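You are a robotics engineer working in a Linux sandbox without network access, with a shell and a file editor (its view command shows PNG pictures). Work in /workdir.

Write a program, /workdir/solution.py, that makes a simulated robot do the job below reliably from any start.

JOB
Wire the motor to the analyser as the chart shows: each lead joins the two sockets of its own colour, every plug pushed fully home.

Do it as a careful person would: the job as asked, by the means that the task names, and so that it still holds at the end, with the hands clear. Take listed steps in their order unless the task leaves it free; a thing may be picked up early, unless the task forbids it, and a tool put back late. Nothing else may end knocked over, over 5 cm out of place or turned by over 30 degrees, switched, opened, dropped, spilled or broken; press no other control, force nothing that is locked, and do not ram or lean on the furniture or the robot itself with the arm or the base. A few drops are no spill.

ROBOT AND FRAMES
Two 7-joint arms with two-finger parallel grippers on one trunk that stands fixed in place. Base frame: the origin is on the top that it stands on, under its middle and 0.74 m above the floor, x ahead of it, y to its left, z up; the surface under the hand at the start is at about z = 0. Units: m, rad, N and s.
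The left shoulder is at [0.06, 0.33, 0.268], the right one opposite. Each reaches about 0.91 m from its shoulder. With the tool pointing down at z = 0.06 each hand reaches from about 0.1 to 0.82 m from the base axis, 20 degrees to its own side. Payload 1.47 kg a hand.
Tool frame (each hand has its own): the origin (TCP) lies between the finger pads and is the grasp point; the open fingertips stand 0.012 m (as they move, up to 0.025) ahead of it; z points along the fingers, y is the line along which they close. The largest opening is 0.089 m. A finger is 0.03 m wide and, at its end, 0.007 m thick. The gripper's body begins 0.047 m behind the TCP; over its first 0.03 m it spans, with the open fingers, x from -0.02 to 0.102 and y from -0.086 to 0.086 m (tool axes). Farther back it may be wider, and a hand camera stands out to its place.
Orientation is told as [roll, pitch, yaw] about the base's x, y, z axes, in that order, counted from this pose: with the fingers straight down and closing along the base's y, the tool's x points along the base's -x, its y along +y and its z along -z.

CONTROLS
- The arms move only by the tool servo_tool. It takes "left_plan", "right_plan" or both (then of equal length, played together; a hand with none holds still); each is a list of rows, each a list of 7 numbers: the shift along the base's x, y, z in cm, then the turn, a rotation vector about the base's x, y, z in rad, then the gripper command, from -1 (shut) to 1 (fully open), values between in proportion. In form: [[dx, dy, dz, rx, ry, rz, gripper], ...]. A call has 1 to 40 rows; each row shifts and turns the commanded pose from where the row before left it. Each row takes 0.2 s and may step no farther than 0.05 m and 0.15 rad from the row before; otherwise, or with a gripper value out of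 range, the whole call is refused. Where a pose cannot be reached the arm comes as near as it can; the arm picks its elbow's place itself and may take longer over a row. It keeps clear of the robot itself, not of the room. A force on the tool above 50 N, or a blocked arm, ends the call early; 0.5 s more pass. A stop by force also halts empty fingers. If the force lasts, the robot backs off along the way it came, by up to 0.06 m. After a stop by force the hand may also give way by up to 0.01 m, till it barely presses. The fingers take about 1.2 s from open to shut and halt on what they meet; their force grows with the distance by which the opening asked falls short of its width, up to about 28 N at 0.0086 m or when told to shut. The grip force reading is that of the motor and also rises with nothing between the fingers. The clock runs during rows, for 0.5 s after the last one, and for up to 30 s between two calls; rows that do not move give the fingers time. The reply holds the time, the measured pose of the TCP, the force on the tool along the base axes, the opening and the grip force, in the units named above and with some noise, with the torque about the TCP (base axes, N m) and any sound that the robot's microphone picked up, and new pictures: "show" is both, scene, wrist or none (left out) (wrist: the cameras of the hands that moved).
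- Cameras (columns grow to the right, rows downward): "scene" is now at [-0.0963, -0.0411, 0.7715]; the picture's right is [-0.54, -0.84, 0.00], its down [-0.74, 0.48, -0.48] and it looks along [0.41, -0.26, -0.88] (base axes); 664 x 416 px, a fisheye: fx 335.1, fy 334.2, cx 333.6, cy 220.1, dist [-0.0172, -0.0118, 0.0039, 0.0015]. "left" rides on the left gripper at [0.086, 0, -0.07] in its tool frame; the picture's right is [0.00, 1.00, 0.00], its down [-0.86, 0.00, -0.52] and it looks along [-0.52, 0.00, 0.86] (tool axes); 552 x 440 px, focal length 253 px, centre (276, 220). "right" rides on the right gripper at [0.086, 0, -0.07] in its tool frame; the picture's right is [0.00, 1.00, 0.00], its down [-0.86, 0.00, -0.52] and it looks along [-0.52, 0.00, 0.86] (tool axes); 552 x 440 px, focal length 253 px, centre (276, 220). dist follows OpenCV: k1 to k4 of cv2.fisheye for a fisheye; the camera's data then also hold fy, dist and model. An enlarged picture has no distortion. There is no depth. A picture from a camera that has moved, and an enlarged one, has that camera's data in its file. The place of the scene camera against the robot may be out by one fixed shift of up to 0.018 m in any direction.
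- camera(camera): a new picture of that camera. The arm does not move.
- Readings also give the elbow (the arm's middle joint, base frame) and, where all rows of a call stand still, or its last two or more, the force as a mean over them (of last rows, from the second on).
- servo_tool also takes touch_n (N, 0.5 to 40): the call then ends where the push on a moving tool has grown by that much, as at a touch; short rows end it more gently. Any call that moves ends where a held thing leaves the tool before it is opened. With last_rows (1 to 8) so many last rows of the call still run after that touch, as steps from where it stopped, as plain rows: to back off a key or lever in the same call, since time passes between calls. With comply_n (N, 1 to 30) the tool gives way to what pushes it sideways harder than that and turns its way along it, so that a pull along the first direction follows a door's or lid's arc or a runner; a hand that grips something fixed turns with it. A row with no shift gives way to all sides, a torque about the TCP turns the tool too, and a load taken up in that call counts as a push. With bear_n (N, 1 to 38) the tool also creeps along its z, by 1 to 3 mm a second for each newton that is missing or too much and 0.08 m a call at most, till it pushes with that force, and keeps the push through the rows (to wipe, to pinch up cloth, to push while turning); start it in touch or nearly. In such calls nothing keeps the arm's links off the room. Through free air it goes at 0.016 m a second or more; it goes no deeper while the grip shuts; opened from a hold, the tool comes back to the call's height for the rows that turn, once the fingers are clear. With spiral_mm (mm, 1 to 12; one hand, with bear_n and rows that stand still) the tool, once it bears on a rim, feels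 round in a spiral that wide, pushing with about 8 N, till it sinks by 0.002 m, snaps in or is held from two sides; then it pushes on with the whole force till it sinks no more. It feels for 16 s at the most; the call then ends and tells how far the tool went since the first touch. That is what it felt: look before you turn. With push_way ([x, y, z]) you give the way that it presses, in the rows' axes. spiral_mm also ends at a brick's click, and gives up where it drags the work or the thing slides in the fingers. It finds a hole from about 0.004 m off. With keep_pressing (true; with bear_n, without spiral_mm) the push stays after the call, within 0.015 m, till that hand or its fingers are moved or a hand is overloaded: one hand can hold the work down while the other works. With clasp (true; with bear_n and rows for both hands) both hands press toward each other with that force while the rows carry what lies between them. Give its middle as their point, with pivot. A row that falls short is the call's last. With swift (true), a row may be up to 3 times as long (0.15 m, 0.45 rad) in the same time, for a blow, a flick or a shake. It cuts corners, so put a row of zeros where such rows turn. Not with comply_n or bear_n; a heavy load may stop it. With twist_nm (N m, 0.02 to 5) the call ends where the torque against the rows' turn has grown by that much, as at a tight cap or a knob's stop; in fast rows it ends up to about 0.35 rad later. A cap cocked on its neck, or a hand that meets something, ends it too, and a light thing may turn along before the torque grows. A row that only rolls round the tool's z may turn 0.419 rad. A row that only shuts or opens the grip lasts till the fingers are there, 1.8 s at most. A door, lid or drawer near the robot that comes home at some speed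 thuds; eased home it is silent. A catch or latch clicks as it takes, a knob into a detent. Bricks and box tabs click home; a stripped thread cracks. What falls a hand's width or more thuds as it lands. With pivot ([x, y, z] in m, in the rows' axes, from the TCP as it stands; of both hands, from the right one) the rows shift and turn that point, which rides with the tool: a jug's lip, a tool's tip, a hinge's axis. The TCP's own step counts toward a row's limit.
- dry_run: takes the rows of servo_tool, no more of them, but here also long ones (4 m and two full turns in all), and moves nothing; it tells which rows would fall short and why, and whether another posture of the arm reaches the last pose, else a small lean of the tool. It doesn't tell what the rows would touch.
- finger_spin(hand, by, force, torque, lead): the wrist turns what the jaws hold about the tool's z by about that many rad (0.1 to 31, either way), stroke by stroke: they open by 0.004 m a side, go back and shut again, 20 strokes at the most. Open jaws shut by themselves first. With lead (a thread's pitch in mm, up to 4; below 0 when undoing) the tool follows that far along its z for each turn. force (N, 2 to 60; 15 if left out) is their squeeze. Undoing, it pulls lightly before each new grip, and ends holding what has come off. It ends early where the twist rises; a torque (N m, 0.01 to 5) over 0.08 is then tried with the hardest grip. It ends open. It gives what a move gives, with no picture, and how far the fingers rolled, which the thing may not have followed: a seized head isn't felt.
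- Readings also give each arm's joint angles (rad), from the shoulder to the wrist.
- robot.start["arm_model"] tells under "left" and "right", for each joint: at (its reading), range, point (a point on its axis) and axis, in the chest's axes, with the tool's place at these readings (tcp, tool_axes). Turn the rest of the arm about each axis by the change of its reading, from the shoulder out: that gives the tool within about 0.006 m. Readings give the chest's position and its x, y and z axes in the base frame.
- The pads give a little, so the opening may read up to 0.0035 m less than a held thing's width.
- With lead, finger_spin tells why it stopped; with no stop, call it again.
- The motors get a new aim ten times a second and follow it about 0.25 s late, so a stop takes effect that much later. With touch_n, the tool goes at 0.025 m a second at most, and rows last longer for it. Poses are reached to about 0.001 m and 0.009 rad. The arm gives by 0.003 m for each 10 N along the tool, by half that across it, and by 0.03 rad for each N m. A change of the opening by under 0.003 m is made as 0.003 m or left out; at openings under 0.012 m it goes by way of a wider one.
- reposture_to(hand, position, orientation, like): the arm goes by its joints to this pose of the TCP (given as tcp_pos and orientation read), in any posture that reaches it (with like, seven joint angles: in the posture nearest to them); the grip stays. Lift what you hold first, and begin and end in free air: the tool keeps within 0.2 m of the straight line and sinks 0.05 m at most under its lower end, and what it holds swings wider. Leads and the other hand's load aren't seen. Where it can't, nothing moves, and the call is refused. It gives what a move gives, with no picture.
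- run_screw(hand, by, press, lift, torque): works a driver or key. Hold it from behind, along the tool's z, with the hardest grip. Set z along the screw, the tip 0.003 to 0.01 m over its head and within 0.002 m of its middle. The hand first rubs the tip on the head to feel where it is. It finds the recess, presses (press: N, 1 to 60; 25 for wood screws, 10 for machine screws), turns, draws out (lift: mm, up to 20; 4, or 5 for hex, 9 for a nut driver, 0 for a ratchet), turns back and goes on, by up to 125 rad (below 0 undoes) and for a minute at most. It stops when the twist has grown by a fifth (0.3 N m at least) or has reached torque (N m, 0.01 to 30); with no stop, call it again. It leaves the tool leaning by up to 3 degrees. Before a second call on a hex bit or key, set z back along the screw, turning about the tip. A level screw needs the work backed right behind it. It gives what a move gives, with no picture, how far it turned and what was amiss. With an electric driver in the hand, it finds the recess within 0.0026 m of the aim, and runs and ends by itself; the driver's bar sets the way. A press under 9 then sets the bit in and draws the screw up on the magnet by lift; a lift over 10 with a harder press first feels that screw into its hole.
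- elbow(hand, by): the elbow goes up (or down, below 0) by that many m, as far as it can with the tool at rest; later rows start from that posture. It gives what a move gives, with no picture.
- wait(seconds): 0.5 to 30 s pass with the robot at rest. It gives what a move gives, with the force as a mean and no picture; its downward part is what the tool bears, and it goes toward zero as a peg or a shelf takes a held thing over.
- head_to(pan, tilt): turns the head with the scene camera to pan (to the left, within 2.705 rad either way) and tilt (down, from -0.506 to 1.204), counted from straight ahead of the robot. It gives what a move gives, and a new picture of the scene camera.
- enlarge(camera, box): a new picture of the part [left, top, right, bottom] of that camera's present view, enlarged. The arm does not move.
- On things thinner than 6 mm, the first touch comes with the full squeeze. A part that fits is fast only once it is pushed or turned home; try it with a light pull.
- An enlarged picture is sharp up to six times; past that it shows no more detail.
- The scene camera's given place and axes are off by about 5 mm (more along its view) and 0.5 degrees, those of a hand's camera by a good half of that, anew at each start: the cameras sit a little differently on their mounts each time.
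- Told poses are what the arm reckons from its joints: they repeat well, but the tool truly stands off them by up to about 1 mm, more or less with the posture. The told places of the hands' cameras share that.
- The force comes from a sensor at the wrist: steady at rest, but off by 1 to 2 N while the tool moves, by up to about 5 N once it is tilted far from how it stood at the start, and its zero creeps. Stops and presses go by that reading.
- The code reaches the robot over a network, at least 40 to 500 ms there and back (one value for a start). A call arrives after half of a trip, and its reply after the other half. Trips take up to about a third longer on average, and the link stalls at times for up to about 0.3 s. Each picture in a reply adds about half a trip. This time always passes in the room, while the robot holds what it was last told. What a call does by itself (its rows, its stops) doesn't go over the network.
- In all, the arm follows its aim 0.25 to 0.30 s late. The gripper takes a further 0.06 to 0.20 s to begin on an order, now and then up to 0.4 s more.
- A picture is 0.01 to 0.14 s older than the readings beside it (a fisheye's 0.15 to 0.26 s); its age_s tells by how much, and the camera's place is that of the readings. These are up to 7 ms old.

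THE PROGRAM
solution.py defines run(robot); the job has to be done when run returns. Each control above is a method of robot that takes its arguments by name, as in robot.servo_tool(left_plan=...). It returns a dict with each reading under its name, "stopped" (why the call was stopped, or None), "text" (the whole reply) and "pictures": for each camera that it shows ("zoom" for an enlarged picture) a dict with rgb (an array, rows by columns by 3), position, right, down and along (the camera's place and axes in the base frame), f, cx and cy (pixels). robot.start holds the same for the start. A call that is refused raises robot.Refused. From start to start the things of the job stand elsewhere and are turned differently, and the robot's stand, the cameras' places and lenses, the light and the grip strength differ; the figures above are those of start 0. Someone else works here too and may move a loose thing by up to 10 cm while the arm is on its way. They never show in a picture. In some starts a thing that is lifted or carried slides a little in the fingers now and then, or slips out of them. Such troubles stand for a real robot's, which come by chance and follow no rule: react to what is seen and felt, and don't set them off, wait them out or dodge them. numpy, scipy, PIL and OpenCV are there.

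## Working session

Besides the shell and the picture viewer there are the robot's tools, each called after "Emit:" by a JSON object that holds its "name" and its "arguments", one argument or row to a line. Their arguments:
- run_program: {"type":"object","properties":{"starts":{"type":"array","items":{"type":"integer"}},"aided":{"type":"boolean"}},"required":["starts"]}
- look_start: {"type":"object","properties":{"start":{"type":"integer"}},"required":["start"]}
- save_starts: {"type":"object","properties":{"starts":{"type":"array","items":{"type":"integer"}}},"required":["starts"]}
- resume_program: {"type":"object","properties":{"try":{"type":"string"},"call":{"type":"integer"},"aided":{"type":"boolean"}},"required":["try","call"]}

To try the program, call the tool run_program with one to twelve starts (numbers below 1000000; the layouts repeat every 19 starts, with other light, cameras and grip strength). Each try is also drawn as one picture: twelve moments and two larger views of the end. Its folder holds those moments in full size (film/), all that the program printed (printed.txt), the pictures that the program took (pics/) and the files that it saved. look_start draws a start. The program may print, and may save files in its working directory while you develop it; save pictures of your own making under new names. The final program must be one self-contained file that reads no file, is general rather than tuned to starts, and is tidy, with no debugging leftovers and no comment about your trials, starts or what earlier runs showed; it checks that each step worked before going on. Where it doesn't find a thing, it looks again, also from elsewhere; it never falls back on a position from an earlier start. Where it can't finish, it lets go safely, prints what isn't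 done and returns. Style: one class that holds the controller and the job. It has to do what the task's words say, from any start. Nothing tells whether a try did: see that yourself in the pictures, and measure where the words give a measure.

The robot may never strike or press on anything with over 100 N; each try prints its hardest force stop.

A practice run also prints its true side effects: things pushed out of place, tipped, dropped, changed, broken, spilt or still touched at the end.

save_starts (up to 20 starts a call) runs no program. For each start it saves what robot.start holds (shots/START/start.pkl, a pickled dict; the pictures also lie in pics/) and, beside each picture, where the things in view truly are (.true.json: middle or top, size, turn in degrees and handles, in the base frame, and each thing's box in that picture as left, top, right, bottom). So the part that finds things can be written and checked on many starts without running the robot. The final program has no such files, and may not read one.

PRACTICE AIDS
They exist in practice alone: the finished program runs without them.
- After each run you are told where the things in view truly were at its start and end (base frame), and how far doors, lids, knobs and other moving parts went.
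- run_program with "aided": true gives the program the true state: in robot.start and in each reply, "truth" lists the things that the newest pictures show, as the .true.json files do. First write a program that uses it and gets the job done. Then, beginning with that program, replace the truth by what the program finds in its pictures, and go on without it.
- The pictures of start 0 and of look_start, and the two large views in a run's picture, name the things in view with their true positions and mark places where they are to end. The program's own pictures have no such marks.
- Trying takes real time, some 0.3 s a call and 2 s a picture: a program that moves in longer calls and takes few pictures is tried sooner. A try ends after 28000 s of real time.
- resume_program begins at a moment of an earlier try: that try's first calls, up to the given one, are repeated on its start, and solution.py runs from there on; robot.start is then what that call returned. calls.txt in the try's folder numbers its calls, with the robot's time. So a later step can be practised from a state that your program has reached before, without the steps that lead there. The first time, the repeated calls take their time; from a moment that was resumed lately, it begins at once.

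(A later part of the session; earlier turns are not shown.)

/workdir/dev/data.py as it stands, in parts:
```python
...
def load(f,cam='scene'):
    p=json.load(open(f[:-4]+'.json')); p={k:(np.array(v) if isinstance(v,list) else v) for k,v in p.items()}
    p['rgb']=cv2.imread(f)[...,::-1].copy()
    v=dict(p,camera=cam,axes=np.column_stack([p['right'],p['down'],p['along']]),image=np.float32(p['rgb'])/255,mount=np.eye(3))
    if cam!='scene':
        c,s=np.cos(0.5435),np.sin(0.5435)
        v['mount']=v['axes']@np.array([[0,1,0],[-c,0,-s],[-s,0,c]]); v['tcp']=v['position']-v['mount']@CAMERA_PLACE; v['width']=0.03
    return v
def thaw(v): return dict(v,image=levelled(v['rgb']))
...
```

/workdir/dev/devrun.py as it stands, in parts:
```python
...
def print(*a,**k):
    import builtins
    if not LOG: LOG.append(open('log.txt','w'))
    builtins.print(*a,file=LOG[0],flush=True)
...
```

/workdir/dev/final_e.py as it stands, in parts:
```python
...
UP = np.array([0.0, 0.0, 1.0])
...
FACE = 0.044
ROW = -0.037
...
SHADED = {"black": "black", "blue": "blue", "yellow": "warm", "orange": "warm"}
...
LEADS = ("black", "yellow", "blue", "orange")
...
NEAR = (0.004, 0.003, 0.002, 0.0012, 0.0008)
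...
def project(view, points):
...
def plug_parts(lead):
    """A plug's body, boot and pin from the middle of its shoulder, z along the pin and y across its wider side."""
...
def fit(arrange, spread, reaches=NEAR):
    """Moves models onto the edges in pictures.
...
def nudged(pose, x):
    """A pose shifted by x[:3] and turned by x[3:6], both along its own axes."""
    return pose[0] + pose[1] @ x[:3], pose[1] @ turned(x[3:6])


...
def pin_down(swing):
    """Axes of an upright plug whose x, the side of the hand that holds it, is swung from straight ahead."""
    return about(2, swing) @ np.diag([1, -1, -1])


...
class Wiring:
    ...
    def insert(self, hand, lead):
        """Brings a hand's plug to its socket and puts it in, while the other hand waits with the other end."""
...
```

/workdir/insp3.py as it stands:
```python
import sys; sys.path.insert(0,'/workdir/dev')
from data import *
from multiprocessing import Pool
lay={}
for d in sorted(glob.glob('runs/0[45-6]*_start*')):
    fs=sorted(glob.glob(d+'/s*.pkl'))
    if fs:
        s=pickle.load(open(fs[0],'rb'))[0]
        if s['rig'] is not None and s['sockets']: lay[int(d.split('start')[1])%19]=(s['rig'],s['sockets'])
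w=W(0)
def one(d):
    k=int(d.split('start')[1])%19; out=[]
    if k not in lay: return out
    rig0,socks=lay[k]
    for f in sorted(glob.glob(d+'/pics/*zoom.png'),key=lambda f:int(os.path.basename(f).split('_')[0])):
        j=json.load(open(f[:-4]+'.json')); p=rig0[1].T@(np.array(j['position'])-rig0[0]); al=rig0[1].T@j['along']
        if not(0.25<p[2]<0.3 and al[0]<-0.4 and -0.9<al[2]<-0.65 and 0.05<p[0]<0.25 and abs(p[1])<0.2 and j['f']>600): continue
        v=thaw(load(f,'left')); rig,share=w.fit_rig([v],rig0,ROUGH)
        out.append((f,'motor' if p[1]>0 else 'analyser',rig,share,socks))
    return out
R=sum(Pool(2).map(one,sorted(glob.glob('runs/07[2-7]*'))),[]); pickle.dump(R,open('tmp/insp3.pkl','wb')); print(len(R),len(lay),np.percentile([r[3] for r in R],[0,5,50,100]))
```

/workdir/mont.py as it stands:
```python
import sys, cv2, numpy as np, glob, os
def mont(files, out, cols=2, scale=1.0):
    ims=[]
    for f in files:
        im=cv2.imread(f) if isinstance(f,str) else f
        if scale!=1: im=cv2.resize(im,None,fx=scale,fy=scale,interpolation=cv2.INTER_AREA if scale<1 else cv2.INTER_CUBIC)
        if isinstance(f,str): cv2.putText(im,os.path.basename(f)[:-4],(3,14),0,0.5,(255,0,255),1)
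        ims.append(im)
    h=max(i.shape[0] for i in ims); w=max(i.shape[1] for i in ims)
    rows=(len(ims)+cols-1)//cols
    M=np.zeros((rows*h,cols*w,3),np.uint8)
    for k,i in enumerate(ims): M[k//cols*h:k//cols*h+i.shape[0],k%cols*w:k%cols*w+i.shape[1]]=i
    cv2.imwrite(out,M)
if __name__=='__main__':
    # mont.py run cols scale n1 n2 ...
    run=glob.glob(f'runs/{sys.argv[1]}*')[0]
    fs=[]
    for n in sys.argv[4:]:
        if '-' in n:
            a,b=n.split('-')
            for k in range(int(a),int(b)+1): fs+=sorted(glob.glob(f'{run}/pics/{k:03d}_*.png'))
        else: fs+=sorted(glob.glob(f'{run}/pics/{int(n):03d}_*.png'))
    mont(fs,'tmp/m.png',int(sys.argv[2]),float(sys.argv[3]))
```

View /workdir/tmp/m.png

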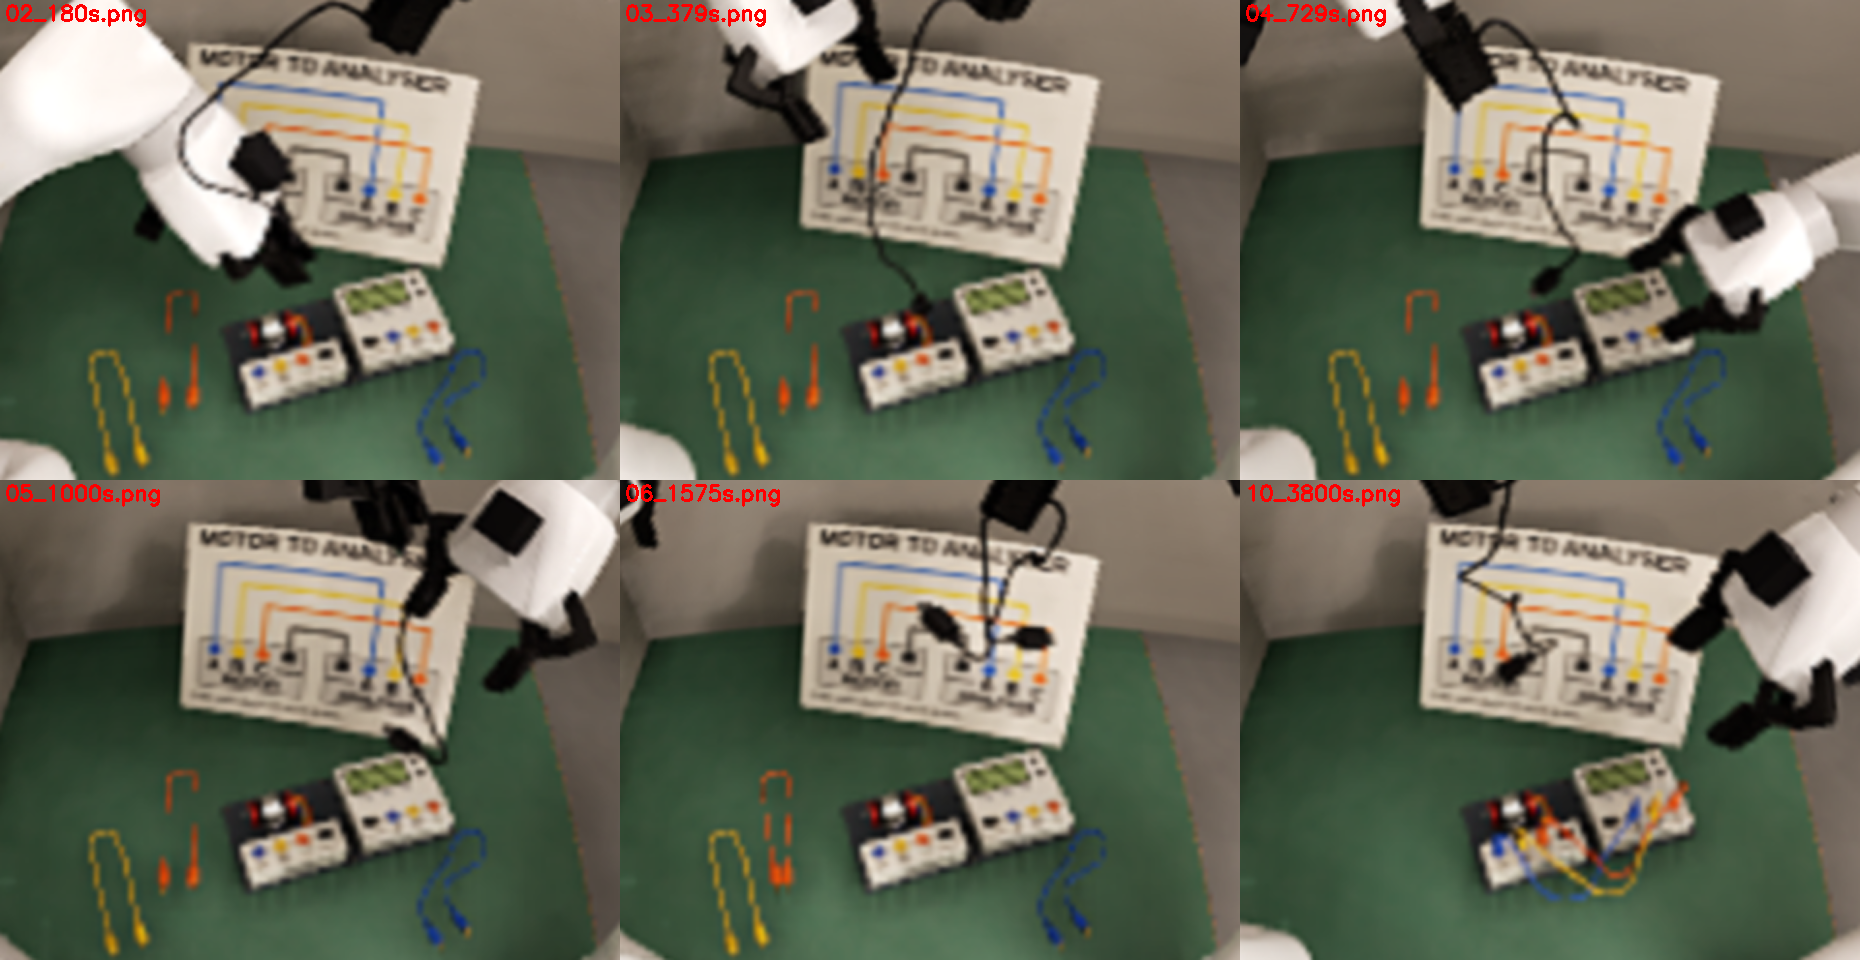

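```bash
cd /workdir; cat homes.py; cat gaps.py | head -30; sed -e "s#runs/07\[2-7\]\*#runs/078*#; s#tmp/insp3.pkl#tmp/insp78.pkl#" insp3.py > insp78.py; python3 insp78.py; python3 - <<'E'
import sys; sys.path.insert(0,'/workdir/dev')
from data import *
R=pickle.load(open('tmp/insp78.pkl','rb')); last={}
for r in R:
    if r[3]>0.2: last[r[0].split('/')[1],r[1]]=r
crops=[]
for (run,block),(f,_,rig,share,socks) in last.items():
    v=thaw(load(f,'left')); row=[]
    for lead in LEADS:
        p=rig[0]+rig[1]@(ROW,socks[lead,block],FACE); A=rig[1]@pin_down(0)
        parts,found=[(c,SHADED[lead]) for c,_ in plug_parts(lead)[:2]],[]
        for gap in (0,0.003):
            x,(s,)=fit(lambda x:[(v,parts,nudged((p+gap*UP,A),x))],[0.0003,0.001,0.003,0.02,0.005,0.02 if lead=='black' else 0.3],NEAR[1:])
            found.append((s-10*gap,gap-x[2]))
        s,g=max(found); row.append('%s %+.1f(%.2f)'%(lead[:3],g*1000,s))
        if lead=='blue' and run[-4:] in('1076','1095','1088'):
            u=project(v,p+0.01*UP); c=cv2.resize(cv2.getRectSubPix(v['rgb'][...,::-1].copy(),(90,120),(float(u[0]),float(u[1]))),None,fx=3.3,fy=3.3,interpolation=cv2.INTER_CUBIC)
            cv2.putText(c,run[-4:]+' '+block,(5,20),0,0.7,(0,0,255),2); crops.append(c)
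    print(run[-4:],block[:3],*row)
cv2.imwrite('tmp/m.png',np.hstack(crops))
E
```

```text
import sys,re; sys.path.insert(0,'/workdir/dev')
from data import *
def cases(pat):
  for d in sorted(glob.glob('runs/'+pat+'*')):
    run=d.split('/')[1]
    N=[int(l.split()[0]) for l in open(d+'/calls.txt') if l.split()[3]=='enlarge']
    for l in open(d+'/log.txt'):
        a=l.split()
        if len(a)>3 and a[2]=='IN':
            n=int(a[0][1:]); k=N.index(n); sock=tuple(re.findall(r"'(\w+)'",l)[:2])
            yield run,N[k:k+3],sock,SN(run,n)
def height(w,view,socket,rig,lifts=(0,0.003,0.006)):
    lead=socket[0]; p,R=w.socket_pose(socket,rig)
    seat=p,R@pin_down(0)
    parts=[(c,SHADED[lead]) for c,_ in plug_parts(lead)[:2]]
    out=[]
    for lift in lifts:
        x,(sh,)=fit(lambda x:[(view,parts,nudged(raised(seat,lift),x))],[0.0003,0.001,0.003,0.02,0.005,0.02 if lead=='black' else 0.3],NEAR[1:])
        out.append((sh,(lift-x[2])*1000,parts,nudged(raised(seat,lift),x)))
    return out
if __name__=='__main__':
  ims=[]
  for run,N,sock,w in cases(sys.argv[1]):
    s=''
    for n in N[2:]:
        v=V(run,n); rig,sh=w.fit_rig([v],w.rig); H=height(w,v,sock,rig); s+=' | rig %.2f %s '%(sh,((w.socket_pose(sock,rig)[0]-w.socket_pose(sock)[0])*1000).round(1))+' '.join('%.2f:%4.1f'%o[:2] for o in H)
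        b=max(H,key=lambda o:o[0]); im=draw(v,[b[2:]],1.5,240,0.002); ims.append(im)
    print(run[-2:],N[1],sock[0][:3],sock[1][:3],s)
  mont(ims[:24],'/workdir/tmp/m.png',6,1)
# truth of plug heights at the last inspections
import sys; sys.path.insert(0,'/workdir/dev')
from data import *
for d in sorted(glob.glob('runs/%s*'%sys.argv[1])):
    T={}; s=pickle.load(open(sorted(glob.glob(d+'/s*.pkl'))[-1],'rb'))[0]; o,R=s['rig']
    for f in sorted(glob.glob(d+'/v*.pkl'))[-8:]:
        for t in pickle.load(open(f,'rb'))['truth'] or []:
            if 'plug' in t['name']:
                c=(np.array(t['centre'])-o)@R; b='motor' if c[1]>0 else 'analyser'; l=t['name'].split()[0].replace('sensor','black')
                T[l,b]='%.0f%s'%(c[2]*1000,'' if np.hypot(c[0]-ROW,c[1]-s['sockets'][l,b])<0.003 else '!')
    print(d[5:],len(T),' '.join('%s:%s'%(k[0][:3],v) for k,v in sorted(T.items())))
102 19 [0.3548 0.4005 0.5405 0.8044]
1076 mot bla +0.1(0.50) yel -0.0(0.33) blu -0.5(0.35) ora -0.3(0.51)
1076 ana bla -0.6(0.41) yel -0.9(0.62) blu -0.9(0.51) ora -1.0(0.60)
1083 mot bla +0.0(0.50) yel -0.7(0.48) blu -0.9(0.31) ora -0.9(0.54)
1083 ana bla -1.6(0.46) yel -1.0(0.44) blu -1.4(0.42) ora -0.9(0.46)
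1086 mot bla +0.0(0.76) yel -0.4(0.46) blu -0.5(0.42) ora -0.4(0.67)
1086 ana bla -1.1(0.69) yel -1.2(0.65) blu -1.6(0.51) ora -1.4(0.57)
1087 mot bla +2.9(0.22) yel -0.7(0.53) blu -0.9(0.33) ora -1.0(0.47)
1087 ana bla +0.0(0.00) yel -1.5(0.43) blu -2.0(0.37) ora -1.7(0.36)
1088 mot bla -0.1(0.64) yel -0.5(0.45) blu -0.8(0.38) ora -0.8(0.50)
1088 ana bla -0.5(0.45) yel -0.4(0.69) blu -1.0(0.46) ora -0.2(0.59)
1089 mot bla +0.0(0.48) yel -0.4(0.51) blu -0.9(0.33) ora -0.8(0.46)
1089 ana bla -0.4(0.62) yel -0.4(0.44) blu -0.7(0.40) ora -0.1(0.43)
1090 mot bla +0.4(0.49) yel -0.3(0.51) blu -0.8(0.38) ora -0.6(0.51)
1090 ana bla -3.5(0.43) yel -1.2(0.40) blu -1.5(0.43) ora -1.3(0.43)
1091 mot bla +0.0(0.53) yel -0.1(0.57) blu -0.5(0.43) ora -0.2(0.59)
1091 ana bla -0.7(0.54) yel -1.1(0.61) blu -1.2(0.34) ora -0.8(0.43)
1092 mot bla +0.1(0.73) yel -0.2(0.51) blu -0.6(0.36) ora -0.7(0.56)
1092 ana bla -1.0(0.63) yel -0.7(0.46) blu -1.4(0.46) ora -0.6(0.47)
1093 mot bla -0.3(0.47) yel -0.8(0.45) blu -1.1(0.30) ora -1.1(0.47)
1093 ana bla -0.4(0.51) yel -0.9(0.44) blu -1.2(0.49) ora -0.8(0.47)
1094 mot bla +0.3(0.47) yel -0.2(0.52) blu -0.6(0.38) ora -0.7(0.47)
1094 ana bla -0.6(0.58) yel -0.9(0.51) blu -1.0(0.53) ora -0.7(0.66)
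1095 mot bla +0.2(0.62) yel +0.1(0.38) blu -0.3(0.21) ora -0.5(0.37)
1095 ana bla -0.6(0.50) yel -0.7(0.67) blu -1.4(0.53) ora -0.8(0.64)
```

View /workdir/tmp/m.png

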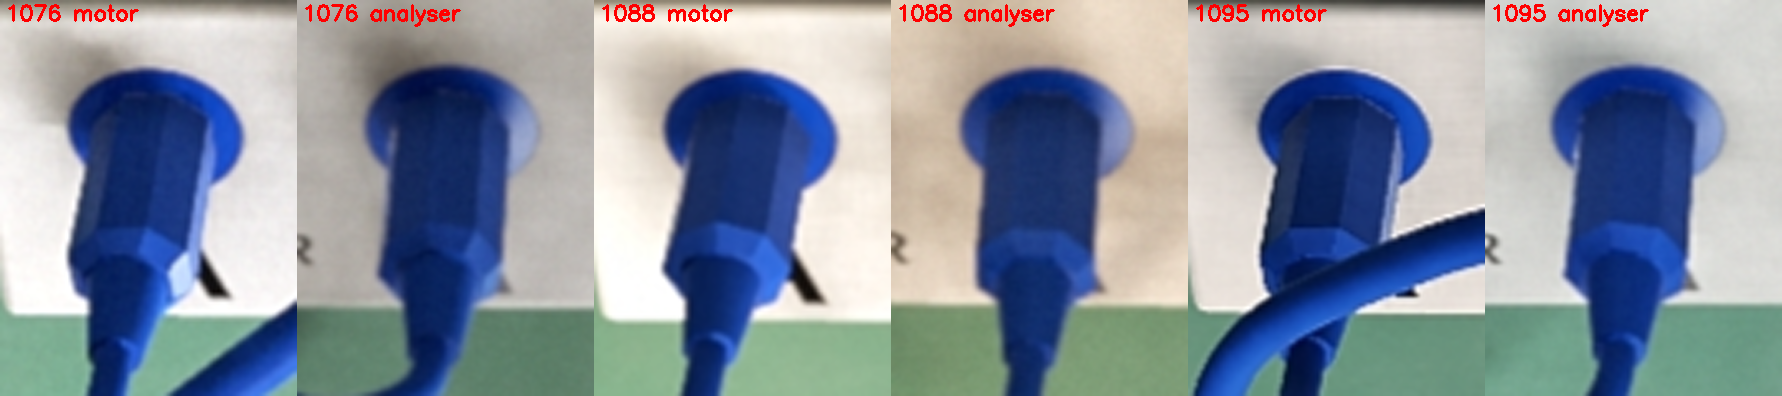

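```bash
cd /workdir; cmp solution.py runs/078_start1095/solution.py && echo "identical to the tested file"; grep -nE "\bopen\(|pickle|imread|imwrite|truth|^import|^from|print\(" solution.py; grep -c "^class " solution.py; for s in 1076 1083 1086 1087 1088 1089 1090 1091 1092 1093 1094 1095; do f=runs/078_start$s/printed.txt; echo "$s slips $(grep -c 'left the tool' $f) setbacks $(grep -c setback $f) undone $(grep -c 'not done' $f)"; done
```

```text
identical to the tested file
2:from itertools import islice, permutations, product
3:from types import SimpleNamespace
5:import cv2
6:import numpy as np
7:from scipy.spatial.transform import Rotation
1962:            print("setback:", trouble)
1983:                print("not done: the %s plug in the %s" % socket)
1
1076 slips 0 setbacks 0 undone 0
1083 slips 1 setbacks 1 undone 0
1086 slips 1 setbacks 5 undone 0
1087 slips 1 setbacks 22 undone 2
1088 slips 0 setbacks 0 undone 0
1089 slips 0 setbacks 0 undone 0
1090 slips 0 setbacks 0 undone 0
1091 slips 1 setbacks 1 undone 0
1092 slips 1 setbacks 1 undone 0
1093 slips 0 setbacks 2 undone 0
1094 slips 0 setbacks 0 undone 0
1095 slips 0 setbacks 0 undone 0
```

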